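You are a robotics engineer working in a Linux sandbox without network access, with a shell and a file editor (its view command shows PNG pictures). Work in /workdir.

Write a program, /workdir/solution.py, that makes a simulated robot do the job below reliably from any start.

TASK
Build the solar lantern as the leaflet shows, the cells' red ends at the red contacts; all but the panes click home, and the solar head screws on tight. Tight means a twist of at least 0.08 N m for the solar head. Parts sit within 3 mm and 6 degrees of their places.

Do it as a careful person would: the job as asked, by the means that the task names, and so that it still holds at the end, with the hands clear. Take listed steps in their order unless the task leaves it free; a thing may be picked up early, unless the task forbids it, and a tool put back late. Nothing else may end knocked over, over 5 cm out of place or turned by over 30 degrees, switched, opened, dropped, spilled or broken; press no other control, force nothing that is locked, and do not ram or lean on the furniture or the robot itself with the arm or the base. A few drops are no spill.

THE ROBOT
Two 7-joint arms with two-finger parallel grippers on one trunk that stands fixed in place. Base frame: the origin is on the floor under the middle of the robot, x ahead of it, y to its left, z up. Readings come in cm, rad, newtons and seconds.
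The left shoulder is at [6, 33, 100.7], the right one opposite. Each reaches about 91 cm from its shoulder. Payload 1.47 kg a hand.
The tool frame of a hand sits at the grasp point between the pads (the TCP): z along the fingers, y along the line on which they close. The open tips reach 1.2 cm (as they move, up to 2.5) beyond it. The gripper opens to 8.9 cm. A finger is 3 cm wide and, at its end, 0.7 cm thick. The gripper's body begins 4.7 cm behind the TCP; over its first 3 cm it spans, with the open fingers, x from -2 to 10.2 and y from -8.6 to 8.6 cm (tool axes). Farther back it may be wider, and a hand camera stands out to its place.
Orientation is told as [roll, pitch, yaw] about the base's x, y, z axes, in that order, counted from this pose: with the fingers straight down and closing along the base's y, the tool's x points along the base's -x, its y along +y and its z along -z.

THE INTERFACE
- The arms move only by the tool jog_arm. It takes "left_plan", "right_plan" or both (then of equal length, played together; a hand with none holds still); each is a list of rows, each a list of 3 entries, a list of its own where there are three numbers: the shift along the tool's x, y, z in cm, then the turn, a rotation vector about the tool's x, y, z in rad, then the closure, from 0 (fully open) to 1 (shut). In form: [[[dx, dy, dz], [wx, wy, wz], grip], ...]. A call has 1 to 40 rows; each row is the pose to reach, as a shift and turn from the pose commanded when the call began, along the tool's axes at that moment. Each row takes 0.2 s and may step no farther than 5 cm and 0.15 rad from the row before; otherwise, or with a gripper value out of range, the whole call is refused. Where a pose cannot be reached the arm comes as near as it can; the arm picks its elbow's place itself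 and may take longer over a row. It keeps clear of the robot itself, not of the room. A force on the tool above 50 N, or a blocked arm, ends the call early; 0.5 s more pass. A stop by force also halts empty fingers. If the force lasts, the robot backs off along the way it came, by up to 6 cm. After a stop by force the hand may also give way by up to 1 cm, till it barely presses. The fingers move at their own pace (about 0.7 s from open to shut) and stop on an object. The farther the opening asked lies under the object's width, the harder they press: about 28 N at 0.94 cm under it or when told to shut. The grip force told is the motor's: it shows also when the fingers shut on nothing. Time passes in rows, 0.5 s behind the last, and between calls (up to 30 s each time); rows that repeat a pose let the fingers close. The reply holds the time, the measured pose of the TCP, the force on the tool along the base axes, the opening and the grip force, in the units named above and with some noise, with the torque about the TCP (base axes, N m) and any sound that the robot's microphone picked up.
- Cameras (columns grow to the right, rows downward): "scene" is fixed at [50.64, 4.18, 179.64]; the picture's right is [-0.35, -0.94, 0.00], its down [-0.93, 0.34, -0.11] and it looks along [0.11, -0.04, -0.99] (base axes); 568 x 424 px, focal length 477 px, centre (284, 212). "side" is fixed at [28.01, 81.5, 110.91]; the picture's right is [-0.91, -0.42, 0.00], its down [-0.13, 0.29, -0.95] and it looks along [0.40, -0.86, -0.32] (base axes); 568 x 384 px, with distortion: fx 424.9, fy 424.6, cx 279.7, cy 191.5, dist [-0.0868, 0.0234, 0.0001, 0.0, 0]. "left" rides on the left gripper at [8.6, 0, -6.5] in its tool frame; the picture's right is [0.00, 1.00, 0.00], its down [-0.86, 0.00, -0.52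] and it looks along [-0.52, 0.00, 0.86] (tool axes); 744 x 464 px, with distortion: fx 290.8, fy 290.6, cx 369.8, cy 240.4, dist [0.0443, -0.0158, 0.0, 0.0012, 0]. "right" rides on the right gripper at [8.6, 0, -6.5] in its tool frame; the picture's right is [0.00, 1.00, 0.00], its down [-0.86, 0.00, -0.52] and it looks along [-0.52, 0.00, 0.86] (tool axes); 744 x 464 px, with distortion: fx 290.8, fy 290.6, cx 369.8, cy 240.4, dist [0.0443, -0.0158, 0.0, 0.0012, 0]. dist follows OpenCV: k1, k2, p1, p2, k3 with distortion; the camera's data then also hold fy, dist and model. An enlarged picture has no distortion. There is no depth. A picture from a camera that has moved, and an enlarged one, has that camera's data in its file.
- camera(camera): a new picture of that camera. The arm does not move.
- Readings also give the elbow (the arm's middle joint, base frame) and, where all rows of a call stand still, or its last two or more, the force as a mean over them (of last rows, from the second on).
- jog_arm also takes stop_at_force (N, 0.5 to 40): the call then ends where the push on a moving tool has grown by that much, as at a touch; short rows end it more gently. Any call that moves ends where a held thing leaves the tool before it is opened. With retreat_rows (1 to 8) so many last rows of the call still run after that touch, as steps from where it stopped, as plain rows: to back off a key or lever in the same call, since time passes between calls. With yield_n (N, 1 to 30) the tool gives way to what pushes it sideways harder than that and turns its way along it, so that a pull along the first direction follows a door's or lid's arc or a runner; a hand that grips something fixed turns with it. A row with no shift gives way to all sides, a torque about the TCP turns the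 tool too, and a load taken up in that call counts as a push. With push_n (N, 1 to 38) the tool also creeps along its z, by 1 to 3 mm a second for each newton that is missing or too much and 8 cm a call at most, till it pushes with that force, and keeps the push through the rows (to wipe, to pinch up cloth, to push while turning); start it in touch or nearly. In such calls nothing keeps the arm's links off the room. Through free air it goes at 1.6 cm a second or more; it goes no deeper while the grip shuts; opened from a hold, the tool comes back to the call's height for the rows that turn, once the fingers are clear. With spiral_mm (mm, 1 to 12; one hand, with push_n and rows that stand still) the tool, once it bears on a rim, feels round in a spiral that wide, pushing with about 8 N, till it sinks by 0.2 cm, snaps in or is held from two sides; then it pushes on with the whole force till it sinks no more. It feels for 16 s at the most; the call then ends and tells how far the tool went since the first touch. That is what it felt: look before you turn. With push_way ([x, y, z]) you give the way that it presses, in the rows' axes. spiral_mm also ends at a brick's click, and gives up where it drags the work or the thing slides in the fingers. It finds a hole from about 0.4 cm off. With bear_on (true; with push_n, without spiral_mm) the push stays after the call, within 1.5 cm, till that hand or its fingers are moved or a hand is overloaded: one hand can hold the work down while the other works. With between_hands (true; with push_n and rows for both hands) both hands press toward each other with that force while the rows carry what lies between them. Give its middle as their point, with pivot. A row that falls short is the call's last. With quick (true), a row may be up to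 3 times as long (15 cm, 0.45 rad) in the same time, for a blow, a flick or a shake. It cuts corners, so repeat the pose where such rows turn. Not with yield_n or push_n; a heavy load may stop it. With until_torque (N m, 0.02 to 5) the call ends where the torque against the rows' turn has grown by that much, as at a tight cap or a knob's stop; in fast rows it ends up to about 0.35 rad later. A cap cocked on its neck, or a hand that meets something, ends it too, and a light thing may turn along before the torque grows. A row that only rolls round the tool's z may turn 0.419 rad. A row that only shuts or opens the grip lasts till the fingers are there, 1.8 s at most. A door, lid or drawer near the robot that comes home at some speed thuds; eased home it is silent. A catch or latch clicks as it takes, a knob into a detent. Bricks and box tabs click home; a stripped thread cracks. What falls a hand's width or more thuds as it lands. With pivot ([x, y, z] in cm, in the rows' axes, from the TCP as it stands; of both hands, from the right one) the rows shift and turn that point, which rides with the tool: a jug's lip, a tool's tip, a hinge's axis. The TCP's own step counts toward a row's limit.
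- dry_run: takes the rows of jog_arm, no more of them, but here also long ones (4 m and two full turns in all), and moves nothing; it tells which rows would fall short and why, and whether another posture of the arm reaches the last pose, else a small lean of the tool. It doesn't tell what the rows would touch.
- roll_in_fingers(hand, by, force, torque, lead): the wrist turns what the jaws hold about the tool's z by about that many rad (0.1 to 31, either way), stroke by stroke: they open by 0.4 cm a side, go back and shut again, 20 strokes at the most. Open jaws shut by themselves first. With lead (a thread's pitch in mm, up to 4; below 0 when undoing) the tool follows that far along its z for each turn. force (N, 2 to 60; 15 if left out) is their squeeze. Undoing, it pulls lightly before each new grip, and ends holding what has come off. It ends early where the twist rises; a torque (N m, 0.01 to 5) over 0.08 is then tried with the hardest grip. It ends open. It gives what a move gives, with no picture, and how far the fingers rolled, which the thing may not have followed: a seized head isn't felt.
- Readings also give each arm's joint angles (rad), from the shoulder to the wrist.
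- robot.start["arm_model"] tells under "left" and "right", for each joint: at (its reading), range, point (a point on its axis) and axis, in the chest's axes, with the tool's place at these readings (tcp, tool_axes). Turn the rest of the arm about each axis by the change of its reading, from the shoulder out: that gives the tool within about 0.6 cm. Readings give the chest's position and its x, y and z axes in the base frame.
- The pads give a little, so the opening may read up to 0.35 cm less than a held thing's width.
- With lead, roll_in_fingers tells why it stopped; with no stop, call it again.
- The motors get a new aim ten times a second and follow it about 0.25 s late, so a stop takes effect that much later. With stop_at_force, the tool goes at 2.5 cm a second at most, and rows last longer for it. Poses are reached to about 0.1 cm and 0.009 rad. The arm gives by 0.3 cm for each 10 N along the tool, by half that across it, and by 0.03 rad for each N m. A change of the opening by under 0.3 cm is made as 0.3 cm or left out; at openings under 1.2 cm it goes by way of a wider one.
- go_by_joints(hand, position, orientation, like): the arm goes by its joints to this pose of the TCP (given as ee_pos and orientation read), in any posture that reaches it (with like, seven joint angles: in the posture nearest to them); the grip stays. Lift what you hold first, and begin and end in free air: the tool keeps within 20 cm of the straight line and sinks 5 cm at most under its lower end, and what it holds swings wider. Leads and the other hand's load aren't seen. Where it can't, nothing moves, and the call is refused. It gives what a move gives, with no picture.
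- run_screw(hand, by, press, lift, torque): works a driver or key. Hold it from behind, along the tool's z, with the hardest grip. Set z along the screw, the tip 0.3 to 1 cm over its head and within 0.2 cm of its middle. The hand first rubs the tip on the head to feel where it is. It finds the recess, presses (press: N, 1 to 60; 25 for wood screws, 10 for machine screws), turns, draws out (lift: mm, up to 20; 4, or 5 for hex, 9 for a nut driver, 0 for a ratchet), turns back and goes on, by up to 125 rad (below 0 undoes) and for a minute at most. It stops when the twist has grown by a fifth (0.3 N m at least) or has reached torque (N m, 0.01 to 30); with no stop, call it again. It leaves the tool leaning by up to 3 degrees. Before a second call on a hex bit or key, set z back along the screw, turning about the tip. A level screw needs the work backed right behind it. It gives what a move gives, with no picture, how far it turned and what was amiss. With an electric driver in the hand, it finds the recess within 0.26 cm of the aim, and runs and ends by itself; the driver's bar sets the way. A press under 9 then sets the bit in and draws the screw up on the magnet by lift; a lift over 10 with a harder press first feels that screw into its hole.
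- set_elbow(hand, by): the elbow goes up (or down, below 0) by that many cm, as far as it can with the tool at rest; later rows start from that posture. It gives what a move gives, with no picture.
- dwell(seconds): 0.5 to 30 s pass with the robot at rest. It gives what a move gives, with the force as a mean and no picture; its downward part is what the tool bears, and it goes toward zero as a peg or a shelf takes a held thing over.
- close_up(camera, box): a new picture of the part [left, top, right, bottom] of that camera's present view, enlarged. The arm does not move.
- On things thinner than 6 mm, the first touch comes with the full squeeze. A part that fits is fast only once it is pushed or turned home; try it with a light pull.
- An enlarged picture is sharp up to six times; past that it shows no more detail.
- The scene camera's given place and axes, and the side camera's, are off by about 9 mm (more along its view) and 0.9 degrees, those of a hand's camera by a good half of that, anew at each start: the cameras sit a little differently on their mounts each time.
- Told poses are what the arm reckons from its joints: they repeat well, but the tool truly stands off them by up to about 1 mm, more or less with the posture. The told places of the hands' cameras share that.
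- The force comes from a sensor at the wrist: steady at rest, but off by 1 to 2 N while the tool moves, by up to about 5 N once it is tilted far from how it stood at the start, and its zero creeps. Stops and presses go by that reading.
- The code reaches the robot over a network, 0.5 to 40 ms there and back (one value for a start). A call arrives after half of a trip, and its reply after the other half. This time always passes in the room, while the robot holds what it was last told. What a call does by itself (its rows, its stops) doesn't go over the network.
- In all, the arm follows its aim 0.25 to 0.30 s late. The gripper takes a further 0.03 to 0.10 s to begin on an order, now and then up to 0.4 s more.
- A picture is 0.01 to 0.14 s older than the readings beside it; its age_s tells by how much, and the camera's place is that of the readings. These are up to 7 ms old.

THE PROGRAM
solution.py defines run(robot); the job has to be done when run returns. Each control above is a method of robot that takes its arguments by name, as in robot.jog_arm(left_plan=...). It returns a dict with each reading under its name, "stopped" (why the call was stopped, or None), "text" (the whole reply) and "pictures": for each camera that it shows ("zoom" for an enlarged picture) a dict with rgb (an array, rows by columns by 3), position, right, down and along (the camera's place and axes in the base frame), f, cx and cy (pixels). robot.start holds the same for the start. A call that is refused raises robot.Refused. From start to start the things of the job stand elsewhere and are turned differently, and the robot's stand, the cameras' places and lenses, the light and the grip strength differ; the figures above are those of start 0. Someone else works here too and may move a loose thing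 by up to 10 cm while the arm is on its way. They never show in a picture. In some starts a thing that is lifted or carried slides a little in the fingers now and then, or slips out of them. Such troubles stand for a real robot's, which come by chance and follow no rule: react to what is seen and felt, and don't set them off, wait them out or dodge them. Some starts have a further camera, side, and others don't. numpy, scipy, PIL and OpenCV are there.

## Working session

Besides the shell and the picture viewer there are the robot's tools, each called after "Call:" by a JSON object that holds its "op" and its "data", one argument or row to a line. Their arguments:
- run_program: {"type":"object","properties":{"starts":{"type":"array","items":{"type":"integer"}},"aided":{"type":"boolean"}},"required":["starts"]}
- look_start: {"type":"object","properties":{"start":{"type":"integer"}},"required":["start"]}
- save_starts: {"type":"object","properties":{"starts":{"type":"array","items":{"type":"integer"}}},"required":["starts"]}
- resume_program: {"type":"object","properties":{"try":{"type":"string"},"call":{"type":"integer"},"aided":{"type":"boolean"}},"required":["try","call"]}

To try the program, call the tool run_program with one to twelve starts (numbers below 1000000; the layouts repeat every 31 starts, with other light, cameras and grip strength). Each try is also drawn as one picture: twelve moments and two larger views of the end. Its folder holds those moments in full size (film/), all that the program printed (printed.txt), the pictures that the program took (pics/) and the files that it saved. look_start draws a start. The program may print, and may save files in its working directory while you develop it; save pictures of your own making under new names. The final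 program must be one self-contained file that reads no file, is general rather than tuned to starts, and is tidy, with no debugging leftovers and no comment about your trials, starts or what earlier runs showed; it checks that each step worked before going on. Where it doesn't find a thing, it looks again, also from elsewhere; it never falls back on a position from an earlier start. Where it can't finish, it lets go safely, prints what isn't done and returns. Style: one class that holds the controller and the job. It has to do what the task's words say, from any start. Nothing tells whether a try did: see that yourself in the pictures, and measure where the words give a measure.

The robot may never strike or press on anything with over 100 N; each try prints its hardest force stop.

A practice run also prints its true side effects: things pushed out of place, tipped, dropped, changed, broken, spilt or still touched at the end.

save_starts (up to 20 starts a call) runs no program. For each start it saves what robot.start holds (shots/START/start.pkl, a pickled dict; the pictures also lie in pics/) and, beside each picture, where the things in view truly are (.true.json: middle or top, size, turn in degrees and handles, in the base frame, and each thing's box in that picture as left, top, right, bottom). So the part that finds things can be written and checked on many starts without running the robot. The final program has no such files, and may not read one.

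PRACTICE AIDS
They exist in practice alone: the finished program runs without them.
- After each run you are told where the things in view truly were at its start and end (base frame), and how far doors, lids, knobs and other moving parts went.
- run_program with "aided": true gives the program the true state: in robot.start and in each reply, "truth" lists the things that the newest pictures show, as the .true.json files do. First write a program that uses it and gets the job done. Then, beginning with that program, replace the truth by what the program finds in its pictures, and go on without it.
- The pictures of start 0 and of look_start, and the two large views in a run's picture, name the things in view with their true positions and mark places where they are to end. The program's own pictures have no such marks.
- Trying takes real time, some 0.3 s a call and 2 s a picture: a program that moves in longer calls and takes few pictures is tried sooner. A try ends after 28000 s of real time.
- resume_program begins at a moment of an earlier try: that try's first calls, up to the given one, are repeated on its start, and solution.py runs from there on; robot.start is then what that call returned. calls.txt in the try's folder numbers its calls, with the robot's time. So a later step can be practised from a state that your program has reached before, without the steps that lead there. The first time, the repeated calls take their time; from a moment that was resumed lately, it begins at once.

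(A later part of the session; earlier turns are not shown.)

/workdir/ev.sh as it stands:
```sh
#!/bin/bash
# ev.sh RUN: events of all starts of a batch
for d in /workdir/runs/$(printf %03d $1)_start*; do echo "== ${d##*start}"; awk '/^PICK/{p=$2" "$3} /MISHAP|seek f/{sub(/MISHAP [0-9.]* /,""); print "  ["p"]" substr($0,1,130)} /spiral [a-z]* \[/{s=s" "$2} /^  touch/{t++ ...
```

View /workdir/view/m.png

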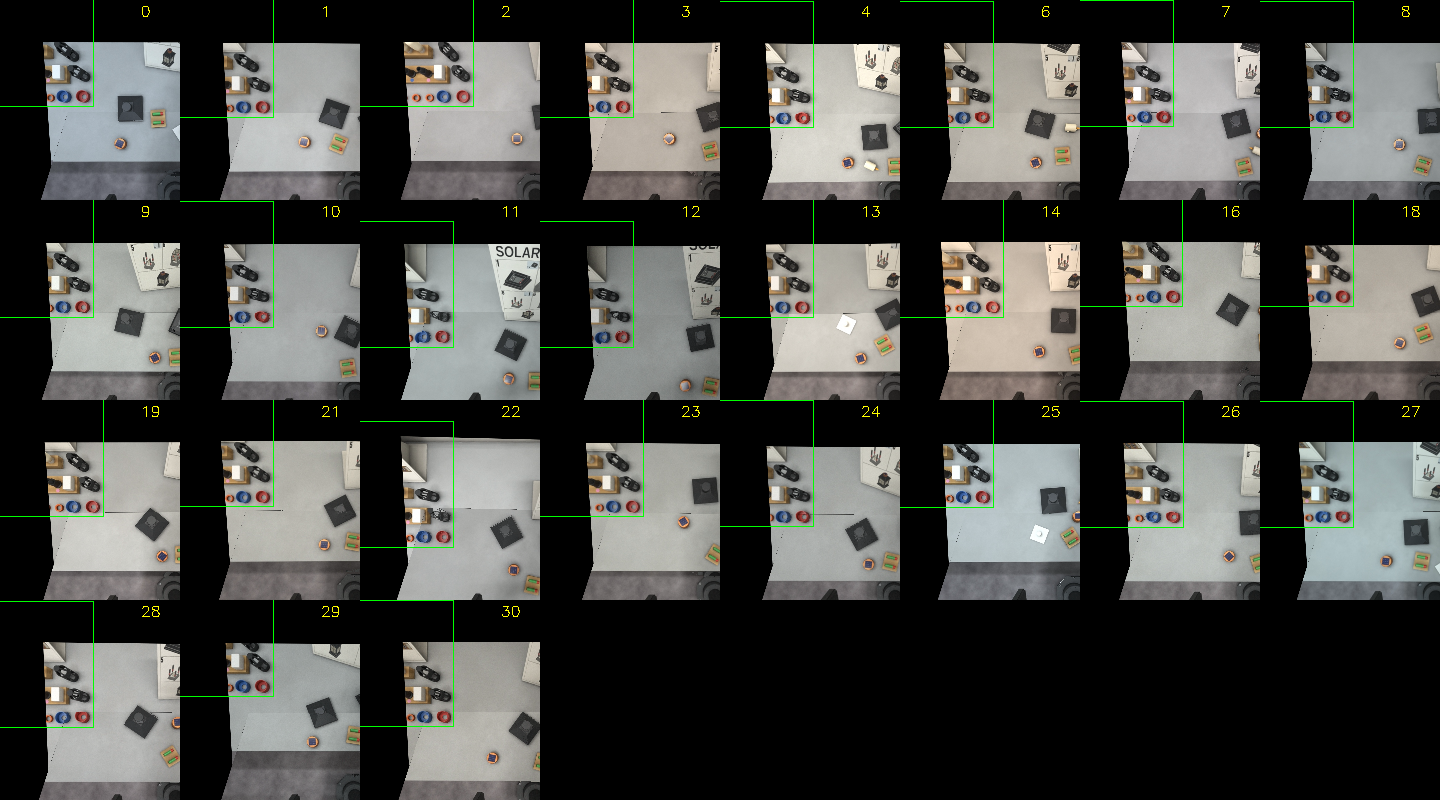

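Call:
{"op": "run_program", "data": {
  "starts": [127,128,129,130,131,132,133,134,135,136,137,138]
}}

```text
start 127: the program ran to its end; ended at 852 s after 382 calls; force stops 0; side effects: none; picture: runs/032_start127/film.png
truly, at the start (base frame, cm): lantern base middle [71.9, -3.4, 75.8], turned -128.0 degrees; lantern pane middle [72.2, -23.3, 79.6], turned -15.0 degrees; lantern pane middle [71.0, -27.5, 79.6], turned -15.0 degrees; lantern pane middle [69.9, -31.8, 79.6], turned -15.0 degrees; lantern pane middle [68.8, -36.0, 79.6], turned -15.0 degrees; rechargeable cell middle [52.6, 14.5, 75.2], turned -76.0 degrees; rechargeable cell middle [56.7, 15.5, 75.2], turned -76.0 degrees; battery cover middle [54.3, 4.5, 74.9], turned -93.0 degrees; electric candle middle [56.9, -9.1, 75.7], turned -99.0 degrees; corner post middle [51.4, -22.5, 80.6], turned -84.0 degrees; corner post middle [51.9, -27.3, 80.6], turned -84.0 degrees; corner post middle [52.4, -32.1, 80.6], turned -84.0 degrees; corner post middle [52.9, -36.8, 80.6], turned -84.0 degrees; lantern roof middle [71.6, 14.7, 77.0], turned 19.0 degrees; solar head middle [60.5, 35.0, 75.1], turned 47.0 degrees; cell rest middle [54.6, 15.0, 74.4], turned -76.0 degrees
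truly, at the end (base frame, cm): lantern base middle [56.0, -7.8, 75.8], turned 170.0 degrees; lantern pane middle [60.6, -8.6, 82.7], turned 80.0 degrees; lantern pane middle [55.3, -12.4, 82.7], turned -10.0 degrees; lantern pane middle [56.9, -3.3, 82.7], turned -10.0 degrees; lantern pane middle [51.5, -7.1, 82.7], turned 80.0 degrees; rechargeable cell middle [56.3, -6.2, 76.3], turned 170.0 degrees; rechargeable cell middle [55.8, -9.4, 76.3], turned 170.0 degrees; battery cover middle [56.0, -7.8, 78.2], turned -100.0 degrees; electric candle middle [56.0, -7.8, 81.1], turned 92.0 degrees; corner post middle [59.8, -13.1, 82.1], turned -100.0 degrees; corner post middle [61.4, -4.1, 82.1], turned -100.0 degrees; corner post middle [50.7, -11.5, 82.1], turned -100.0 degrees; corner post middle [52.3, -2.5, 82.1], turned -100.0 degrees; lantern roof middle [56.0, -7.8, 90.1], turned -10.0 degrees; solar head middle [56.0, -7.8, 93.0], turned -178.0 degrees; post holder middle [52.1, -29.7, 75.1], turned -84.0 degrees
The lantern is built.

start 128: the program ran to its end; ended at 815 s after 364 calls; force stops 0; side effects: none; picture: runs/032_start128/film.png
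truly, at the start (base frame, cm): lantern base middle [65.9, 5.1, 75.8], turned -136.0 degrees; lantern pane middle [64.5, -15.8, 79.6], turned -1.0 degrees; lantern pane middle [64.4, -20.2, 79.6], turned -1.0 degrees; lantern pane middle [64.3, -24.6, 79.6], turned -1.0 degrees; lantern pane middle [64.2, -29.0, 79.6], turned -1.0 degrees; rechargeable cell middle [44.9, 12.6, 75.2], turned -88.0 degrees; rechargeable cell middle [49.1, 12.7, 75.2], turned -88.0 degrees; battery cover middle [46.4, -5.9, 74.9], turned -20.0 degrees; electric candle middle [47.2, 24.1, 75.7], turned -116.0 degrees; corner post middle [53.9, -26.5, 80.6], turned -98.0 degrees; corner post middle [53.3, -31.3, 80.6], turned -98.0 degrees; corner post middle [52.6, -36.1, 80.6], turned -98.0 degrees; corner post middle [52.0, -40.8, 80.6], turned -98.0 degrees; lantern roof middle [61.6, 22.9, 77.0], turned 95.0 degrees; solar head middle [49.2, 35.8, 75.1], turned -165.0 degrees; post holder middle [52.9, -33.7, 75.1], turned -98.0 degrees
truly, at the end (base frame, cm): lantern base middle [55.8, 0.2, 75.8], turned 169.0 degrees; lantern pane middle [60.4, -0.7, 82.7], turned 79.0 degrees; lantern pane middle [54.9, -4.3, 82.7], turned -11.0 degrees; lantern pane middle [56.6, 4.7, 82.7], turned -11.0 degrees; lantern pane middle [51.3, 1.0, 82.7], turned 79.0 degrees; rechargeable cell middle [55.5, -1.4, 76.3], turned 169.0 degrees; rechargeable cell middle [56.1, 1.8, 76.3], turned 169.0 degrees; battery cover middle [55.8, 0.2, 78.2], turned -11.0 degrees; electric candle middle [55.8, 0.2, 81.1], turned 34.0 degrees; corner post middle [59.5, -5.2, 82.1], turned 169.0 degrees; corner post middle [61.2, 3.8, 82.1], turned -100.0 degrees; corner post middle [50.4, -3.4, 82.1],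 turned -100.0 degrees; corner post middle [52.2, 5.6, 82.1], turned 170.0 degrees; lantern roof middle [55.8, 0.2, 90.1], turned 79.0 degrees; solar head middle [55.8, 0.2, 93.0], turned -32.0 degrees; post holder middle [52.9, -33.7, 75.1], turned -98.0 degrees
The lantern is built.

start 129: the program ran to its end; ended at 852 s after 383 calls; force stops 0; side effects: none; picture: runs/032_start129/film.png
truly, at the start (base frame, cm): lantern base middle [73.0, -7.4, 75.8], turned -119.0 degrees; lantern pane middle [71.2, -21.2, 79.6], turned -10.0 degrees; lantern pane middle [70.5, -25.5, 79.6], turned -10.0 degrees; lantern pane middle [69.7, -29.8, 79.6], turned -10.0 degrees; lantern pane middle [68.9, -34.2, 79.6], turned -10.0 degrees; rechargeable cell middle [57.5, 14.1, 75.2], turned -88.0 degrees; rechargeable cell middle [61.7, 14.2, 75.2], turned -88.0 degrees; battery cover middle [57.5, 1.2, 74.9], turned 33.0 degrees; electric candle middle [78.4, 8.8, 75.7], turned -25.0 degrees; corner post middle [57.3, -17.9, 80.6], turned -90.0 degrees; corner post middle [57.3, -22.7, 80.6], turned -90.0 degrees; corner post middle [57.3, -27.5, 80.6], turned -90.0 degrees; corner post middle [57.3, -32.3, 80.6], turned -90.0 degrees; lantern roof middle [75.5, 25.4, 77.0], turned -13.0 degrees; solar head middle [63.8, 24.3, 75.1], turned 177.0 degrees; post holder middle [57.3, -25.1, 75.1], turned -90.0 degrees
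truly, at the end (base frame, cm): lantern base middle [59.2, -4.0, 75.8], turned -115.0 degrees; lantern pane middle [63.4, -5.9, 82.7], turned 66.0 degrees; lantern pane middle [61.0, 0.2, 82.7], turned -24.0 degrees; lantern pane middle [57.3, -8.2, 82.7], turned -24.0 degrees; lantern pane middle [55.0, -2.1, 82.7], turned 66.0 degrees; rechargeable cell middle [57.7, -3.3, 76.3], turned -115.0 degrees; rechargeable cell middle [60.7, -4.7, 76.3], turned -115.0 degrees; battery cover middle [59.2, -4.0, 78.2], turned -25.0 degrees; electric candle middle [59.2, -4.0, 81.1], turned 166.0 degrees; corner post middle [65.3, -1.7, 82.1], turned 156.0 degrees; corner post middle [61.5, -10.1, 82.1], turned -114.0 degrees; corner post middle [56.9, 2.1, 82.1], turned -114.0 degrees; corner post middle [53.1, -6.2, 82.1], turned -114.0 degrees; lantern roof middle [59.2, -4.0, 90.1], turned -114.0 degrees; solar head middle [59.2, -4.0, 93.0], turned -71.0 degrees; post holder middle [57.3, -25.1, 75.1], turned -90.0 degrees
The lantern is built.

start 130: the program ran to its end; ended at 843 s after 380 calls; force stops 0; side effects: none; picture: runs/032_start130/film.png
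truly, at the start (base frame, cm): lantern base middle [65.2, -7.7, 75.8], turned -4.0 degrees; lantern pane middle [66.2, -22.9, 79.6], turned 11.0 degrees; lantern pane middle [67.1, -27.2, 79.6], turned 11.0 degrees; lantern pane middle [67.9, -31.5, 79.6], turned 11.0 degrees; lantern pane middle [68.8, -35.8, 79.6], turned 11.0 degrees; rechargeable cell middle [50.3, 18.8, 75.2], turned -85.0 degrees; rechargeable cell middle [54.5, 19.1, 75.2], turned -85.0 degrees; battery cover middle [47.0, 5.0, 74.9], turned -77.0 degrees; electric candle middle [65.7, 14.2, 75.7], turned -95.0 degrees; corner post middle [46.3, -19.5, 80.6], turned -74.0 degrees; corner post middle [47.6, -24.1, 80.6], turned -74.0 degrees; corner post middle [49.0, -28.7, 80.6], turned -74.0 degrees; corner post middle [50.3, -33.4, 80.6], turned -74.0 degrees; lantern roof middle [68.2, 29.9, 77.0], turned 73.0 degrees; solar head middle [49.2, 31.8, 75.1], turned 111.0 degrees; post holder middle [48.3, -26.4, 75.1], turned -74.0 degrees
truly, at the end (base frame, cm): lantern base middle [58.4, -4.6, 75.8], turned -23.0 degrees; lantern pane middle [62.6, -6.3, 82.7], turned 68.0 degrees; lantern pane middle [56.6, -8.8, 82.7], turned -22.0 degrees; lantern pane middle [60.0, -0.3, 82.7], turned -22.0 degrees; lantern pane middle [54.1, -2.9, 82.7], turned 68.0 degrees; rechargeable cell middle [59.0, -3.1, 76.3], turned -22.0 degrees; rechargeable cell middle [57.7, -6.1, 76.3], turned -22.0 degrees; battery cover middle [58.4, -4.6, 78.2], turned -113.0 degrees; electric candle middle [58.3, -4.6, 81.1], turned -150.0 degrees; corner post middle [60.8, -10.6, 82.1], turned -112.0 degrees; corner post middle [64.4, -2.1, 82.1], turned -112.0 degrees; corner post middle [52.3, -7.1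, 82.1], turned -112.0 degrees; corner post middle [55.9, 1.4, 82.1], turned -112.0 degrees; lantern roof middle [58.4, -4.6, 90.1], turned -23.0 degrees; solar head middle [58.4, -4.6, 93.0], turned -131.0 degrees; post holder middle [48.2, -26.5, 75.1], turned -74.0 degrees
The lantern is built.

start 131: the program ran to its end; ended at 828 s after 377 calls; force stops 0; side effects: none; picture: runs/032_start131/film.png
truly, at the start (base frame, cm): lantern base middle [67.5, -7.0, 75.8], turned -7.0 degrees; lantern pane middle [66.6, -20.9, 79.6], turned -1.0 degrees; lantern pane middle [66.6, -25.3, 79.6], turned -1.0 degrees; lantern pane middle [66.5, -29.7, 79.6], turned -1.0 degrees; lantern pane middle [66.4, -34.1, 79.6], turned -1.0 degrees; rechargeable cell middle [44.5, 17.6, 75.2], turned -76.0 degrees; rechargeable cell middle [48.6, 18.6, 75.2], turned -76.0 degrees; battery cover middle [47.8, -3.3, 74.9], turned 118.0 degrees; electric candle middle [54.9, 12.5, 75.7], turned 67.0 degrees; corner post middle [46.3, -24.3, 80.6], turned -52.0 degrees; corner post middle [49.3, -28.1, 80.6], turned -52.0 degrees; corner post middle [52.3, -31.9, 80.6], turned -52.0 degrees; corner post middle [55.2, -35.6, 80.6], turned -52.0 degrees; lantern roof middle [68.0, 22.1, 77.0], turned 105.0 degrees; solar head middle [63.1, 9.3, 75.1], turned -161.0 degrees; post holder middle [50.8, -30.0, 75.1], turned -52.0 degrees
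truly, at the end (base frame, cm): lantern base middle [57.8, -5.0, 75.8], turned -10.0 degrees; lantern pane middle [62.4, -5.8, 82.7], turned 80.0 degrees; lantern pane middle [58.6, -0.4, 82.7], turned -10.0 degrees; lantern pane middle [57.1, -9.5, 82.7], turned -10.0 degrees; lantern pane middle [53.3, -4.2, 82.7], turned 80.0 degrees; rechargeable cell middle [57.6, -6.5, 76.3], turned -10.0 degrees; rechargeable cell middle [58.1, -3.4, 76.3], turned -10.0 degrees; battery cover middle [57.8, -5.0, 78.2], turned 80.0 degrees; electric candle middle [57.8, -4.9, 81.1], turned 59.0 degrees; corner post middle [63.2, -1.2, 82.1], turned -10.0 degrees; corner post middle [61.6, -10.3, 82.1], turned -10.0 degrees; corner post middle [52.5, -8.7, 82.1], turned -10.0 degrees; corner post middle [54.1, 0.4, 82.1], turned -100.0 degrees; lantern roof middle [57.8, -5.0, 90.1], turned 80.0 degrees; solar head middle [57.8, -5.0, 93.0], turned -61.0 degrees; post holder middle [50.8, -30.0, 75.1], turned -52.0 degrees
The lantern is built.

start 132: the program ran to its end; ended at 370 s after 144 calls; force stops 0; side effects: none; picture: runs/032_start132/film.png
truly, at the start (base frame, cm): lantern base middle [58.5, -1.7, 75.8], turned -93.0 degrees; lantern pane middle [58.1, -20.7, 79.6], turned 1.0 degrees; lantern pane middle [58.2, -25.1, 79.6], turned 1.0 degrees; lantern pane middle [58.2, -29.5, 79.6], turned 1.0 degrees; lantern pane middle [58.3, -33.9, 79.6], turned 1.0 degrees; rechargeable cell middle [45.5, 19.6, 75.2], turned -107.0 degrees; rechargeable cell middle [49.5, 18.4, 75.2], turned -107.0 degrees; battery cover middle [45.2, -2.2, 74.9], turned 65.0 degrees; electric candle middle [58.1, -13.8, 75.7], turned 9.0 degrees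; corner post middle [46.5, -16.5, 80.6], turned -89.0 degrees; corner post middle [46.6, -21.3, 80.6], turned -89.0 degrees; corner post middle [46.6, -26.1, 80.6], turned -89.0 degrees; corner post middle [46.7, -30.9, 80.6], turned -89.0 degrees; lantern roof middle [69.7, 15.3, 77.0], turned 94.0 degrees; solar head middle [57.7, 30.2, 75.1], turned 175.0 degrees; cell rest middle [47.5, 19.0, 74.4], turned -107.0 degrees
truly, at the end (base frame, cm): lantern base middle [58.5, -1.6, 75.8], turned -93.0 degrees; lantern pane middle [58.1, -20.7, 79.6], turned 1.0 degrees; lantern pane middle [58.2, -25.1, 79.6], turned 1.0 degrees; lantern pane middle [58.2, -29.5, 79.6], turned 1.0 degrees; lantern pane middle [58.3, -33.9, 79.6], turned 1.0 degrees; rechargeable cell middle [60.1, -1.7, 76.3], turned -93.0 degrees; rechargeable cell middle [56.9, -1.5, 76.3], turned -93.0 degrees; battery cover middle [58.5, -1.6, 78.2], turned 87.0 degrees; electric candle middle [57.1, 12.3, 75.7], turned 45.0 degrees; corner post middle [46.5, -16.5, 80.6], turned -89.0 degrees; corner post middle [46.6, -21.3, 80.6], turned -89.0 degrees; corner post middle [46.6, -26.1, 80.6], turned -89.0 degrees; corner post middle [46.7, -30.9, 80.6], turned -89.0 degrees; lantern roof middle [69.7, 15.3, 77.0], turned 94.0 degrees; solar head middle [57.7, 30.2, 75.1], turned 175.0 degrees; post holder middle [46.6, -23.7, 75.1], turned -89.0 degrees
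Stopped: there is no clear way for the arm. Not built in: candle, post, post, post, post, pane, pane, pane, pane, roof, solar head.

start 133: the program ran to its end; ended at 861 s after 389 calls; force stops 0; side effects: none; picture: runs/032_start133/film.png
truly, at the start (base frame, cm): lantern base middle [67.9, 7.9, 75.8], turned -25.0 degrees; lantern pane middle [62.5, -19.6, 79.6], turned -1.0 degrees; lantern pane middle [62.4, -24.0, 79.6], turned -1.0 degrees; lantern pane middle [62.3, -28.4, 79.6], turned -1.0 degrees; lantern pane middle [62.2, -32.8, 79.6], turned -1.0 degrees; rechargeable cell middle [49.7, 12.0, 75.2], turned -86.0 degrees; rechargeable cell middle [53.9, 12.3, 75.2], turned -86.0 degrees; battery cover middle [50.9, -5.2, 74.9], turned -77.0 degrees; electric candle middle [61.6, -9.3, 75.7], turned 69.0 degrees; corner post middle [51.3, -22.2, 80.6], turned -92.0 degrees; corner post middle [51.2, -26.9, 80.6], turned -92.0 degrees; corner post middle [51.0, -31.7, 80.6], turned -92.0 degrees; corner post middle [50.9, -36.5, 80.6], turned -92.0 degrees; lantern roof middle [69.0, 35.3, 77.0], turned -13.0 degrees; solar head middle [51.5, 22.8, 75.1], turned 119.0 degrees; post holder middle [51.1, -29.3, 75.1], turned -92.0 degrees
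truly, at the end (base frame, cm): lantern base middle [54.1, 0.1, 75.8], turned -15.0 degrees; lantern pane middle [58.6, -1.0, 82.7], turned 75.0 degrees; lantern pane middle [52.9, -4.4, 82.7], turned -15.0 degrees; lantern pane middle [55.3, 4.6, 82.7], turned -15.0 degrees; lantern pane middle [49.6, 1.3, 82.7], turned 75.0 degrees; rechargeable cell middle [54.5, 1.7, 76.3], turned -15.0 degrees; rechargeable cell middle [53.7, -1.4, 76.3], turned -16.0 degrees; battery cover middle [54.1, 0.1, 78.2], turned -105.0 degrees; electric candle middle [54.1, 0.1, 81.1], turned 86.0 degrees; corner post middle [57.3, -5.5, 82.1], turned 165.0 degrees; corner post middle [59.7, 3.4, 82.1], turned -105.0 degrees; corner post middle [48.4, -3.1, 82.1], turned -105.0 degrees; corner post middle [50.8, 5.8, 82.1], turned -105.0 degrees; lantern roof middle [54.1, 0.1, 90.1], turned -105.0 degrees; solar head middle [54.1, 0.1, 93.0], turned -104.0 degrees; post holder middle [51.1, -29.3, 75.1], turned -92.0 degrees
The lantern is built.

start 134: the program ran to its end; ended at 865 s after 385 calls; force stops 0; side effects: none; picture: runs/032_start134/film.png
truly, at the start (base frame, cm): lantern base middle [61.7, -6.3, 75.8], turned 79.0 degrees; lantern pane middle [62.2, -24.0, 79.6], turned -9.0 degrees; lantern pane middle [61.5, -28.3, 79.6], turned -9.0 degrees; lantern pane middle [60.8, -32.7, 79.6], turned -9.0 degrees; lantern pane middle [60.2, -37.0, 79.6], turned -9.0 degrees; rechargeable cell middle [44.3, 16.0, 75.2], turned -81.0 degrees; rechargeable cell middle [48.5, 16.6, 75.2], turned -81.0 degrees; battery cover middle [45.1, 5.7, 74.9], turned 167.0 degrees; electric candle middle [44.9, -9.6, 75.7], turned -18.0 degrees;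 corner post middle [47.3, -18.4, 80.6], turned -91.0 degrees; corner post middle [47.2, -23.2, 80.6], turned -91.0 degrees; corner post middle [47.1, -28.0, 80.6], turned -91.0 degrees; corner post middle [47.1, -32.8, 80.6], turned -91.0 degrees; lantern roof middle [64.1, 15.3, 77.0], turned -26.0 degrees; solar head middle [64.1, 29.1, 75.1], turned -93.0 degrees; post holder middle [47.2, -25.6, 75.1], turned -91.0 degrees
truly, at the end (base frame, cm): lantern base middle [58.3, -5.5, 75.8], turned -18.0 degrees; lantern pane middle [62.7, -6.8, 82.7], turned 73.0 degrees; lantern pane middle [56.9, -9.8, 82.7], turned -18.0 degrees; lantern pane middle [59.7, -1.0, 82.7], turned -18.0 degrees; lantern pane middle [53.9, -4.1, 82.7], turned 72.0 degrees; rechargeable cell middle [57.8, -7.0, 76.3], turned -17.0 degrees; rechargeable cell middle [58.8, -3.9, 76.3], turned -18.0 degrees; battery cover middle [58.3, -5.5, 78.2], turned 162.0 degrees; electric candle middle [58.3, -5.4, 81.1], turned 175.0 degrees; corner post middle [61.3, -11.3, 82.1], turned 162.0 degrees; corner post middle [64.1, -2.5, 82.1], turned -108.0 degrees; corner post middle [52.5, -8.4, 82.1], turned -109.0 degrees; corner post middle [55.4, 0.4, 82.1], turned -108.0 degrees; lantern roof middle [58.3, -5.5, 90.1], turned -108.0 degrees; solar head middle [58.3, -5.5, 93.0], turned 36.0 degrees; post holder middle [47.2, -25.6, 75.1], turned -91.0 degrees
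The lantern is built.

start 135: the program ran to its end; ended at 813 s after 348 calls; force stops 0; side effects: none; picture: runs/032_start135/film.png
truly, at the start (base frame, cm): lantern base middle [54.9, 0.9, 75.8], turned 55.0 degrees; lantern pane middle [59.3, -19.8, 79.6], turned -5.0 degrees; lantern pane middle [58.9, -24.2, 79.6], turned -5.0 degrees; lantern pane middle [58.5, -28.6, 79.6], turned -5.0 degrees; lantern pane middle [58.2, -33.0, 79.6], turned -5.0 degrees; rechargeable cell middle [37.9, 12.3, 75.2], turned -91.0 degrees; rechargeable cell middle [42.1, 12.2, 75.2], turned -91.0 degrees; battery cover middle [40.7, -0.8, 74.9], turned -89.0 degrees; electric candle middle [38.7, -10.0, 75.7], turned -97.0 degrees; corner post middle [42.9, -24.7, 80.6], turned -119.0 degrees; corner post middle [40.6, -28.9, 80.6], turned -119.0 degrees; corner post middle [38.2, -33.1, 80.6], turned -119.0 degrees; corner post middle [35.9, -37.3, 80.6], turned -119.0 degrees; lantern roof middle [57.8, 24.7, 77.0], turned -115.0 degrees; solar head middle [41.5, 25.6, 75.1], turned -18.0 degrees; post holder middle [39.4, -31.0, 75.1], turned -119.0 degrees
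truly, at the end (base frame, cm): lantern base middle [54.9, 1.0, 75.8], turned 45.0 degrees; lantern pane middle [58.2, -2.2, 82.7], turned 45.0 degrees; lantern pane middle [58.1, 4.3, 82.7], turned -45.0 degrees; lantern pane middle [51.6, -2.2, 82.7], turned -45.0 degrees; lantern pane middle [51.7, 4.3, 82.7], turned 45.0 degrees; rechargeable cell middle [56.1, -0.1, 76.3], turned 45.0 degrees; rechargeable cell middle [53.8, 2.2, 76.3], turned 45.0 degrees; battery cover middle [54.9, 1.0, 78.2], turned -135.0 degrees; electric candle middle [54.9, 1.0, 81.1], turned -135.0 degrees; corner post middle [61.4, 1.0, 82.1], turned -134.0 degrees; corner post middle [54.9, -5.5, 82.1], turned -135.0 degrees; corner post middle [54.9, 7.5, 82.1], turned -135.0 degrees; corner post middle [48.4, 1.0, 82.1], turned -45.0 degrees; lantern roof middle [54.9, 1.0, 90.1], turned -135.0 degrees; solar head middle [54.9, 1.0, 93.0], turned 130.0 degrees; post holder middle [39.4, -31.0, 75.1], turned -119.0 degrees
The lantern is built.

start 136: the program ran to its end; ended at 832 s after 358 calls; force stops 0; side effects: none; picture: runs/032_start136/film.png
truly, at the start (base frame, cm): lantern base middle [52.2, -9.3, 75.8], turned -12.0 degrees; lantern pane middle [49.8, -24.1, 79.6], turned 10.0 degrees; lantern pane middle [50.6, -28.4, 79.6], turned 10.0 degrees; lantern pane middle [51.4, -32.8, 79.6], turned 10.0 degrees; lantern pane middle [52.2, -37.1, 79.6], turned 10.0 degrees; rechargeable cell middle [35.2, 15.2, 75.2], turned -101.0 degrees; rechargeable cell middle [39.3, 14.3, 75.2], turned -101.0 degrees; battery cover middle [36.3, -0.2, 74.9], turned -2.0 degrees; electric candle middle [55.7, 5.4, 75.7], turned -51.0 degrees;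 corner post middle [36.1, -22.2, 80.6], turned -90.0 degrees; corner post middle [36.2, -27.0, 80.6], turned -90.0 degrees; corner post middle [36.2, -31.8, 80.6], turned -90.0 degrees; corner post middle [36.2, -36.6, 80.6], turned -90.0 degrees; lantern roof middle [61.4, 20.0, 77.0], turned -78.0 degrees; solar head middle [38.2, 27.1, 75.1], turned -74.0 degrees; pane holder middle [51.0, -30.4, 75.2], turned -80.0 degrees
truly, at the end (base frame, cm): lantern base middle [52.3, -9.3, 75.8], turned -15.0 degrees; lantern pane middle [56.8, -10.6, 82.7], turned 75.0 degrees; lantern pane middle [53.5, -4.9, 82.7], turned -15.0 degrees; lantern pane middle [51.2, -13.8, 82.7], turned -15.0 degrees; lantern pane middle [47.9, -8.3, 82.7], turned 75.0 degrees; rechargeable cell middle [52.7, -7.8, 76.3], turned -15.0 degrees; rechargeable cell middle [51.9, -10.9, 76.3], turned -14.0 degrees; battery cover middle [52.3, -9.3, 78.2], turned -15.0 degrees; electric candle middle [52.3, -9.3, 81.1], turned -172.0 degrees; corner post middle [57.9, -6.0, 82.1], turned -104.0 degrees; corner post middle [55.6, -14.9, 82.1], turned -105.0 degrees; corner post middle [49.0, -3.7, 82.1], turned -14.0 degrees; corner post middle [46.7, -12.6, 82.1], turned -105.0 degrees; lantern roof middle [52.3, -9.3, 90.1], turned -104.0 degrees; solar head middle [52.3, -9.3, 93.0], turned 72.0 degrees; post holder middle [36.2, -29.4, 75.1], turned -90.0 degrees
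The lantern is built.

start 137: the program ran to its end; ended at 877 s after 397 calls; force stops 0; side effects: none; picture: runs/032_start137/film.png
truly, at the start (base frame, cm): lantern base middle [67.2, -6.5, 75.8], turned -46.0 degrees; lantern pane middle [71.9, -23.7, 79.6], turned 17.0 degrees; lantern pane middle [73.2, -27.9, 79.6], turned 17.0 degrees; lantern pane middle [74.5, -32.1, 79.6], turned 17.0 degrees; lantern pane middle [75.8, -36.3, 79.6], turned 17.0 degrees; rechargeable cell middle [55.9, 17.2, 75.2], turned -61.0 degrees; rechargeable cell middle [59.6, 19.2, 75.2], turned -61.0 degrees; battery cover middle [67.8, 36.8, 74.9], turned 64.0 degrees; electric candle middle [53.9, -4.3, 75.7], turned 78.0 degrees; corner post middle [53.8, -21.3, 80.6], turned -73.0 degrees; corner post middle [55.2, -25.8, 80.6], turned -73.0 degrees; corner post middle [56.7, -30.4, 80.6], turned -73.0 degrees; corner post middle [58.1, -35.0, 80.6], turned -73.0 degrees; lantern roof middle [72.7, 14.8, 77.0], turned -63.0 degrees; solar head middle [51.2, 29.5, 75.1], turned 107.0 degrees; post holder middle [55.9, -28.1, 75.1], turned -73.0 degrees
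truly, at the end (base frame, cm): lantern base middle [57.9, -6.0, 75.8], turned -16.0 degrees; lantern pane middle [62.3, -7.2, 82.7], turned 74.0 degrees; lantern pane middle [59.1, -1.5, 82.7], turned -16.0 degrees; lantern pane middle [56.6, -10.3, 82.7], turned -16.0 degrees; lantern pane middle [53.4, -4.8, 82.7], turned 74.0 degrees; rechargeable cell middle [57.4, -7.5, 76.3], turned -16.0 degrees; rechargeable cell middle [58.3, -4.4, 76.3], turned -16.0 degrees; battery cover middle [57.9, -6.0, 78.2], turned -16.0 degrees; electric candle middle [57.9, -6.0, 81.1], turned -162.0 degrees; corner post middle [61.0, -11.7, 82.1], turned -105.0 degrees; corner post middle [63.5, -2.8, 82.1], turned -106.0 degrees; corner post middle [54.7, -0.3, 82.1], turned -16.0 degrees; corner post middle [52.2, -9.1, 82.1], turned -106.0 degrees; lantern roof middle [57.9, -6.0, 90.1], turned -106.0 degrees; solar head middle [57.9, -6.0, 93.0], turned -120.0 degrees; post holder middle [55.9, -28.1, 75.1], turned -73.0 degrees
The lantern is built.

start 138: the program ran to its end; ended at 854 s after 371 calls; force stops 0; side effects: none; picture: runs/032_start138/film.png
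truly, at the start (base frame, cm): lantern base middle [69.1, -6.5, 75.8], turned 61.0 degrees; lantern pane middle [68.2, -23.6, 79.6], turned -28.0 degrees; lantern pane middle [66.2, -27.5, 79.6], turned -28.0 degrees; lantern pane middle [64.1, -31.4, 79.6], turned -28.0 degrees; lantern pane middle [62.1, -35.3, 79.6], turned -28.0 degrees; rechargeable cell middle [50.9, 11.2, 75.2], turned -76.0 degrees; rechargeable cell middle [55.0, 12.2, 75.2], turned -76.0 degrees; battery cover middle [53.6, 0.1, 74.9], turned 19.0 degrees; electric candle middle [68.5, 7.2, 75.7], turned 176.0 degrees; corner post middle [50.5, -16.3, 80.6], turned -85.0 degrees; corner post middle [50.9, -21.0, 80.6], turned -85.0 degrees; corner post middle [51.2, -25.8, 80.6], turned -85.0 degrees; corner post middle [51.6, -30.6, 80.6], turned -85.0 degrees; lantern roof middle [69.8, 18.5, 77.0], turned -2.0 degrees; solar head middle [54.3, 30.2, 75.1], turned -75.0 degrees; post holder middle [51.0, -23.4, 75.1], turned -85.0 degrees
truly, at the end (base frame, cm): lantern base middle [58.0, -2.7, 75.8], turned -11.0 degrees; lantern pane middle [62.5, -3.5, 82.7], turned 79.0 degrees; lantern pane middle [57.1, -7.2, 82.7], turned -11.0 degrees; lantern pane middle [58.9, 1.8, 82.7], turned -11.0 degrees; lantern pane middle [53.5, -1.9, 82.7], turned 79.0 degrees; rechargeable cell middle [58.3, -1.2, 76.3], turned -11.0 degrees; rechargeable cell middle [57.7, -4.3, 76.3], turned -11.0 degrees; battery cover middle [58.0, -2.7, 78.2], turned -11.0 degrees; electric candle middle [58.0, -2.7, 81.1], turned 57.0 degrees; corner post middle [61.6, -8.1, 82.1], turned 169.0 degrees; corner post middle [63.4, 0.9, 82.1], turned -102.0 degrees; corner post middle [52.6, -6.3, 82.1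], turned -101.0 degrees; corner post middle [54.4, 2.7, 82.1], turned -101.0 degrees; lantern roof middle [58.0, -2.7, 90.1], turned -11.0 degrees; solar head middle [58.0, -2.7, 93.0], turned 48.0 degrees; post holder middle [51.0, -23.4, 75.1], turned -85.0 degrees
The lantern is built.
```

```bash
cd /workdir; ./ev.sh 32; grep -h TABLE runs/032_*/log.txt; grep -m1 zoomtext runs/032_start127/log.txt
```

```text
== 127
  touches 14 spirals 
== 128
  touches 14 spirals 
== 129
  touches 14 spirals 
== 130
  [post right]  there is no clear way for the arm
  touches 14 spirals 
== 131
  touches 14 spirals 
== 132
  [candle right]  there is no clear way for the arm
  touches 3 spirals 
== 133
  touches 14 spirals 
== 134
  [pane right]  stopped in row 4 (right hand): the held thing left the tool; the commanded pose is now the measured one
  [pane right]  seek found [ 62.14 -24.06  79.33] [-0.02 -0.07  1.  ] stowed None
  touches 14 spirals 
== 135
  touches 14 spirals 
== 136
  touches 15 spirals 
== 137
  [roof left]  the roof is not where it was
  [roof left]  seek found [72.51 22.39 76.92] [-0. -0.  1.]  None
  touches 15 spirals 
== 138
  touches 15 spirals 
    TABLE 0.07 73.96 [-0.15 -0.2   0.61 -0.2  -0.51  0.11] [ 0.06 -0.17 -0.9  -0.23 -0.4   0.03] [71.99 -3.49 73.96]
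    TABLE -0.3 73.96 [-0.24 -0.27 -0.35 -1.32 -0.54 -0.06] [ 0.38 -0.57 -0.03  0.27 -0.41 -0.32] [65.92  5.08 73.96]
    TABLE 0.0 73.88 [ 0.43 -0.16 -0.05 -0.52 -0.17  0.2 ] [0.   0.03 0.46 0.11 0.14 0.04] [72.98 -7.4  73.88]
    TABLE -0.08 73.97 [ 0.26 -0.22  0.67 -0.43 -0.71  0.12] [ 0.35 -0.44 -1.1  -0.67  0.32 -0.42] [65.21 -7.75 73.97]
    TABLE 0.03 73.98 [-0.14 -0.12 -0.21  0.44  0.51  0.36] [-0.03  0.07 -0.85 -0.38 -0.75 -0.02] [67.49 -6.98 73.98]
    TABLE -0.06 73.99 [-0.36  0.19 -0.34 -1.34  0.01  0.02] [-0.46  0.09 -0.14 -0.76 -0.39  0.14] [58.52 -1.66 73.99]
    TABLE -0.04 73.96 [ 0.35  0.36 -0.53 -1.34  0.34 -0.1 ] [ 0.04 -0.31 -0.09 -0.84 -0.46  0.24] [67.88  7.91 73.96]
    TABLE -0.08 73.9 [ 0.14 -0.44 -0.65 -0.33  1.47  0.23] [-0.17 -0.76  1.81 -0.64 -0.92 -0.15] [61.63 -6.26 73.9 ]
    TABLE -0.2 73.88 [ 0.25 -0.14  1.   -1.54 -0.55  0.21] [-0.01 -0.38  0.49 -0.7   0.86 -0.24] [54.88  0.87 73.88]
    TABLE -0.02 73.98 [ 0.39 -0.15  0.63 -0.08 -0.63  0.24] [ 0.08  0.21 -0.46 -1.03  0.64 -0.53] [52.2  -9.32 73.98]
    TABLE 0.15 73.94 [ 0.44 -0.17 -0.31 -0.52 -0.04 -1.33] [ 0.2  -0.45  0.31 -0.91 -0.55 -0.05] [67.17 -6.42 73.94]
    TABLE -0.1 73.96 [-0.06 -0.35  0.41 -0.09 -0.17 -0.23] [-0.1   0.07  0.19 -0.38  0.29  0.22] [69.05 -6.53 73.96]
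zoomtext 1.01 times; it has an f, cx and cy of its own
```

```bash
cd /workdir && awk '/STEP .*candle/{f=1} f' runs/032_start132/log.txt | grep -v "review\|cand " | cut -c1-170 | head -60; grep -B8 -A8 "no clear way" runs/032_start130/log.txt | cut -c1-170; cat dev/t1.py
```

```text
STEP 101 fit_part candle
PICK candle right call 101 [ 54.53 -14.19  75.69] -> [59.51  9.49 75.69] cost 29.32
    102 234s jog_ r [ 42.01 -32.   104.98] F [0.2 0.3 0.3] w 4.79 j3 -0.01  
    103 235s jog_ l [58.57 -1.62 84.06] F [ 0.5  0.3 -0.2] w 2.75 j3 0.02  
    104 237s go_b l [ 41.96  36.03 105.01] F [0.5 0.1 0.1] w 2.75 j3 -0.0  
    105 241s go_b r [ 57.44 -13.54  86.95] F [0.5 0.3 0.5] w 4.79 j3 0.02  
    106 245s jog_ r [ 57.46 -13.32  81.22] F [0.2 0.3 0.5] w 4.79 j3 0.01 {'stop_at_force': 8} 
      fit candle [26] [ 0.08 -0.25  0.05 -0.    0.   -0.01] 0.78
    108 246s jog_ r [ 57.56 -13.67  80.43] F [0.4 0.2 0.5] w 4.79 j3 0.01  
    109 248s jog_ r [ 57.53 -13.69  77.31] F [ 0.3 -0.1  0.8] w 4.79 j3 -0.0 {'stop_at_force': 5} 
    110 250s jog_ r [ 57.53 -13.69  77.31] F [ 0.2 -0.2  1.3] w 3.33 j3 -0.0  
    111 251s jog_ r [ 57.59 -13.66  81.31] F [ 0.   0.2 -0.3] w 3.33 j3 0.01  
    112 252s jog_ r [ 57.56 -13.65  84.85] F [0.3 0.5 0. ] w 3.33 j3 0.01  
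    113 255s go_b r [57.18 11.38 84.75] F [0.3 0.1 0.1] w 3.33 j3 0.03  
    114 257s jog_ r [57.25 11.35 81.3 ] F [ 0.3  0.3 -0.1] w 3.33 j3 0.04 {'stop_at_force': 8} 
      fit candle [27] [ 0.01  0.04 -0.02  0.   -0.    0.01] 0.87
      fit candle [27] [ 0.01  0.04 -0.03  0.   -0.    0.01] 0.87
    116 260s jog_ r [57.16 11.36 78.66] F [0.5 0.1 0.2] w 3.33 j3 0.04 {'stop_at_force': 5} 
    117 262s jog_ r [57.14 11.33 77.3 ] F [ 0.5 -0.3  0.4] w 3.33 j3 0.04 {'stop_at_force': 3} ['stopped in row 11 (right hand): touch']
    118 264s jog_ r [57.14 11.32 77.29] F [ 0.3 -0.3  0.2] w 4.05 j3 0.04  
    119 265s jog_ r [57.09 11.37 81.4 ] F [0.3 0.1 0.3] w 4.05 j3 0.05  
      fit candle [28] [ 0.07 -0.31  0.06 -0.   -0.   -0.01] 0.85
PICK candle right call 120 [59.67  9.75 75.75] -> [58.61 -1.66 77.57] cost 9.05
    121 268s jog_ r [57.08 11.35 81.35] F [0.4 0.3 0.1] w 4.83 j3 0.05  
    122 271s jog_ r [57.13 11.29 84.46] F [0.6 0.1 0.6] w 4.83 j3 0.06  
    123 276s go_b r [55.15 10.79 84.27] F [-0.1  0.5  0. ] w 4.83 j3 -0.03  
    124 278s jog_ r [57.12 12.31 81.22] F [-0.1  0.4  0.7] w 4.83 j3 -0.04 {'stop_at_force': 8} 
      fit candle [29] [-0.09  0.12 -0.    0.   -0.    0.  ] 0.96
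    126 280s jog_ r [56.97 12.26 80.25] F [0.5 0.5 0.3] w 4.83 j3 -0.04  
    127 282s jog_ r [57.02 12.24 77.1 ] F [0.1 0.2 0.1] w 4.83 j3 -0.05 {'stop_at_force': 5} 
    128 283s jog_ r [57.03 12.26 77.15] F [0.4 0.5 0.4] w 3.33 j3 -0.05  
    129 284s jog_ r [57.08 12.28 81.11] F [ 0.2  0.5 -0.7] w 3.33 j3 -0.05  
  MISHAP 284.4 there is no clear way for the arm
    130 291s jog_ r [57.03 12.29 84.13] F [-0.1  0.2 -0.3] w 3.33 j3 -0.05  
      fit candle [30] [ 0.01  0.05  0.02  0.   -0.   -0.  ] 0.87
      fit candle [30] [ 0.    0.05  0.02  0.   -0.    0.  ] 0.87
PICK candle right call 131 [59.63  9.59 82.71] -> [58.61 -1.66 77.57] cost 4.21
  MISHAP 291.1 there is no clear way for the arm
    132 298s jog_ r [56.99 12.34 87.08] F [ 0.2  0.4 -0.1] w 3.33 j3 -0.05  
      fit candle [31] [ 0. -0. -0.  0. -0.  0.] 0.84
      fit candle [31] [-0. -0.  0.  0. -0.  0.] 0.86
PICK candle right call 133 [59.59  9.64 85.67] -> [58.61 -1.66 77.57] cost 4.21
  MISHAP 297.6 there is no clear way for the arm
    134 311s jog_ r [57.02 12.31 90.18] F [ 0.4  0.5 -0.2] w 3.33 j3 -0.06  
      fit candle [32] [ 0.01  0.   -0.    0.    0.    0.  ] 0.84
      fit candle [32] [ 0.01  0.   -0.    0.    0.    0.  ] 0.84
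PICK candle right call 135 [59.62  9.61 88.77] -> [58.61 -1.66 77.57] cost 4.2
  MISHAP 310.6 there is no clear way for the arm
    136 324s jog_ r [57.03 12.31 93.16] F [ 0.   0.1 -0.4] w 3.33 j3 -0.06  
      fit candle [33] [ 0. -0. -0.  0.  0.  0.] 0.85
      fit candle [33] [ 0.01 -0.   -0.    0.    0.    0.  ] 0.85
PICK candle right call 137 [59.64  9.62 91.75] -> [58.61 -1.66 77.57] cost 4.21
  MISHAP 323.6 there is no clear way for the arm
    138 337s jog_ r [57.03 12.34 96.09] F [0.  0.3 0. ] w 3.33 j3 -0.07  
      fit candle [34] [ 0. -0. -0.  0.  0.  0.] 0.84
      fit candle [34] [ 0. -0. -0.  0.  0.  0.] 0.84
PICK candle right call 139 [59.64  9.65 94.69] -> [58.61 -1.66 77.57] cost 4.21
  MISHAP 337.2 there is no clear way for the arm
PICK candle right call 139 [59.64  9.65 94.69] -> [60.55 12.   75.69] cost 4.37
    140 361s jog_ r [57.03 12.34 77.16] F [0.4 0.7 1.3] w 3.33 j3 -0.04 {'stop_at_force': 4} ['stopped in row 22 (right hand): touch']
    148 296s jog_ l [56.86 -6.03 81.39] F [-8.9  4.8 17.4] w 3.36 j3 0.04 {'push_n': 20} ['heard: snap']
  press 20 [56.86 -6.03 81.39] heard: snap
    149 298s jog_ l [56.85 -6.02 81.4 ] F [ 0.3 -0.2 -0.3] w 4.04 j3 0.04  
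    150 300s jog_ l [56.88 -5.89 87.81] F [ 0.2 -0.2 -0.4] w 4.04 j3 0.05  
      fit base [31] [ 0.03  0.07 -0.05  0.   -0.    0.  ] 0.74
STEP 151 fit_part post
PICK post right call 151 [ 46.37 -19.5   74.58] -> [62.52 -9.58 75.93] cost 1.01
    152 303s jog_ r [ 42.09 -31.97 105.  ] F [-0.3 -0.2 -0.2] w 2.96 j3 0.0  
  MISHAP 302.8 there is no clear way for the arm
    153 307s jog_ l [56.92 -5.93 90.75] F [ 0.4 -0.2 -0.4] w 4.04 j3 0.05  
PICK post right call 153 [ 46.37 -19.5   74.58] -> [62.52 -9.58 75.93] cost 1.01
    154 309s jog_ r [ 42.02 -32.03 104.98] F [ 0.  -0.3 -0.1] w 2.96 j3 0.0  
  MISHAP 309.4 there is no clear way for the arm
    155 314s jog_ l [56.9  -5.9  93.76] F [ 0.4 -0.2 -0.5] w 4.04 j3 0.06  
    156 315s jog_ l [56.86 -5.95 97.19] F [ 0.4 -0.1 -0.1] w 4.04 j3 0.06  
    157 318s go_b l [ 48.02  21.04 107.03] F [0.4 0.  0. ] w 4.04 j3 -0.03  
    158 319s jog_ l [ 48.03  21.03 107.02] F [ 0.5  0.  -0.1] w 8.88 j3 -0.03  
    160 320s go_b l [ 65.99  20.99 107.03] F [ 0.4 -0.2  0.2] w 8.88 j3 -0.06  
    162 322s go_b l [ 42.02  36.01 105.04] F [ 0.   0.1 -0.5] w 8.88 j3 -0.01  
    163 326s go_b r [ 66.06 -20.94 106.96] F [ 0.5 -0.7 -0.7] w 2.96 j3 0.07  
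    164 328s jog_ r [ 66.02 -20.97 106.94] F [ 0.  -0.7 -0.9] w 8.84 j3 0.07  
import sys; args=sys.argv[1:]; sys.argv=['x']
exec(open('/workdir/dev/fake.py').read().split("if __name__")[0])
st=pickle.load(open('/workdir/shots/0/start.pkl','rb'))
def load_views(d,ids,table):
    D=pickle.load(open(d+'/views.pkl','rb')); V=[]
    for i in ids:
        v=D[i]; p=dict(rgb=cv2.imdecode(v['jpg'],1),f=v['focal'],cx=v['centre'][0],cy=v['centre'][1])
        V.append(make_view(p,v['hand'],v['told'],inverse(v['told'])@v['pose'],v['opening'],table)); V[-1].rgb=p['rgb']; V[-1].things=v['things']
    return V
if __name__=='__main__':
  for run,ids,name,p in [('026_start25',[173,174,175],'pane',(59.4,-10)),('026_start4',[245,251,252],'post',(54,-34.8))]:
    d='/workdir/runs/'+run; f=F(st); f.note=lambda *a: print(*[np.round(x,2) if not isinstance(x,str) else x for x in a])
    W=pickle.load(open(d+'/world.pkl','rb')); V=load_views(d,ids,74.); f.world(dict(W,things=V[0].things))
    for t in f.things:
        if t.kind in (POST,PANE): t.home=[o for o in f.things if o.kind is (HOLDER if t.kind is POST else RACK)][0]
    t=min([t for t in f.things if t.kind.name==name],key=lambda t:np.linalg.norm(t.pose[:2,3]-p)); t.stowed=False
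    V=[over_table(v,[*f.room,f.front@cuboid((-200,0.5),(-200,200),(-1,0))],74) for v in V]
    t0=time.time(); print(f.recognise(V,t,np.array(p)),t.askew,time.time()-t0)
```

```bash
cd /workdir && cat dev/fake.py; cat dev/fk.sh
```

```text
"""kinematic planner test on the true layouts"""
import sys, glob, pickle, time, traceback
sys.path.insert(0,'/workdir/dev')
exec(compile(''.join(open(f).read() for f in sorted(glob.glob('/workdir/src/[a-y]_*.py'))),'all','exec'))
np.set_printoptions(precision=2,suppress=True,linewidth=200)
K={k.name:k for k in (BASE,CELL,COVER,CANDLE,POST,PANE,ROOF,HEAD,REST,HOLDER,RACK)}
class R:
    class Refused(Exception): pass
class F(LanternBuilder):
    def __init__(s,start):
        r=R(); r.start=start; super().__init__(r); s.q={h:np.array(start[h+'_joint angles']) for h in HANDS}; s.w=dict.fromkeys(HANDS,WIDEST); s.log=[]
    def reading(s,h,n): return s.q[h]
    def tool(s,h): return s.arm(h,s.q[h])[0]
    def opening(s,h): return round(s.w[h],2)
    def fingers(s,h,w): s.w[h]=min(w,WIDEST)
    def glide(s,h,g,*a,**k):
        q=s.posture(h,g)
        if q is None: raise Mishap('glide unreachable')
        s.q[h]=q
    def swing(s,h,p,q): s.q[h]=q
    def persist(s,a,*r): return a(*r)
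    def feel_table(s): pass
    def withdraw(s):
        for h in HANDS: s.park(h)
    def pick(s,p):
        s.fingers(p.hand,p.hold.width+p.slack); s.travel(p.hand,shift(z=HOVER)@p.thing.pose@p.grip); s.w[p.hand]=p.hold.width
        s.load,p.thing.grip,p.thing.stowed,p.thing.hold=p.thing,inverse(p.grip),False,p.hold
        t=lambda T: math.acos(min(1,-(T@p.grip)[2,2]))
        s.log.append(f"{p.thing.kind.name[-4:]}{p.hand[0].upper()}"+(f"{t(p.thing.pose):.1f}/{t(p.target):.1f}" if t(p.thing.pose)+t(p.target)>.05 else '')+(f"[{p.cost:.1f}]" if p.cost>2.5 else ''))
    def set_down(s,p):
        s.travel(p.hand,shift(z=HOVER)@p.target@p.grip); s.update(p.thing,p.target); s.load=None; s.log[-1]+=f">({p.target[0,3]:.0f},{p.target[1,3]:.0f})"
    def look(s,*a): raise StopIteration
    def insert(s,p):
        s.travel(p.hand,shift(z=p.thing.kind.lead)@p.target@p.grip); s.update(p.thing,shift(z=p.thing.kind.lead)@p.target)
        if p.thing.kind is PANE:
            try: s.side_views(p.thing); s.log.append('noside')
            except StopIteration: pass
        s.glide(p.hand,shift(z=p.hold.drop)@p.target@p.grip); s.let_go(p.hand); p.thing.pose=p.target; p.thing.seat=inverse(s.base.pose)@p.target
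    def world(s,D):
        s.room=D['room']; s.front=D['front']; s.unknown=[]
        for n,p,f in D['things']: s.add(K[n],p)
        for t,(n,p,f) in zip(s.things,D['things']):
            t.home=None if f is None else s.things[f]; t.stowed=f is not None and n!='cell'
            if n=='cell': t.home=[o for o in s.things if o.kind is REST][0]
        s.base=s.things[0]; s.base.seat=np.eye(4)
    def survey(s):
        s.world(s.data)
        for h in HANDS: s.q[h]=s.posture(h,PARK[h])
if __name__=='__main__':
    st=pickle.load(open('/workdir/shots/0/start.pkl','rb'))
    import io
    for n in sys.argv[1:]:
        f=F(st); f.data=pickle.load(open(f'/workdir/dev/worlds/{n}.pkl','rb')); t0=time.time()
        with contextlib.redirect_stdout(io.StringIO()) as o: f.build()
        print(n,f"({f.data['things'][0][1][0,3]:.0f},{f.data['things'][0][1][1,3]:.0f})",*[l for l in f.log if len(l)>5],o.getvalue().strip().replace('The lantern is built.','')[:70],f'{time.time()-t0:.0f}s',flush=True)
#!/bin/bash
cd /workdir; A=(); B=(); i=0; for n in "$@"; do if (( i++ % 2 )); then B+=($n); else A+=($n); fi; done
python3 dev/fake.py "${A[@]}" > /tmp/a.txt 2>&1 & python3 dev/fake.py "${B[@]}" > /tmp/b.txt 2>&1; wait; sort -n /tmp/a.txt /tmp/b.txt
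```

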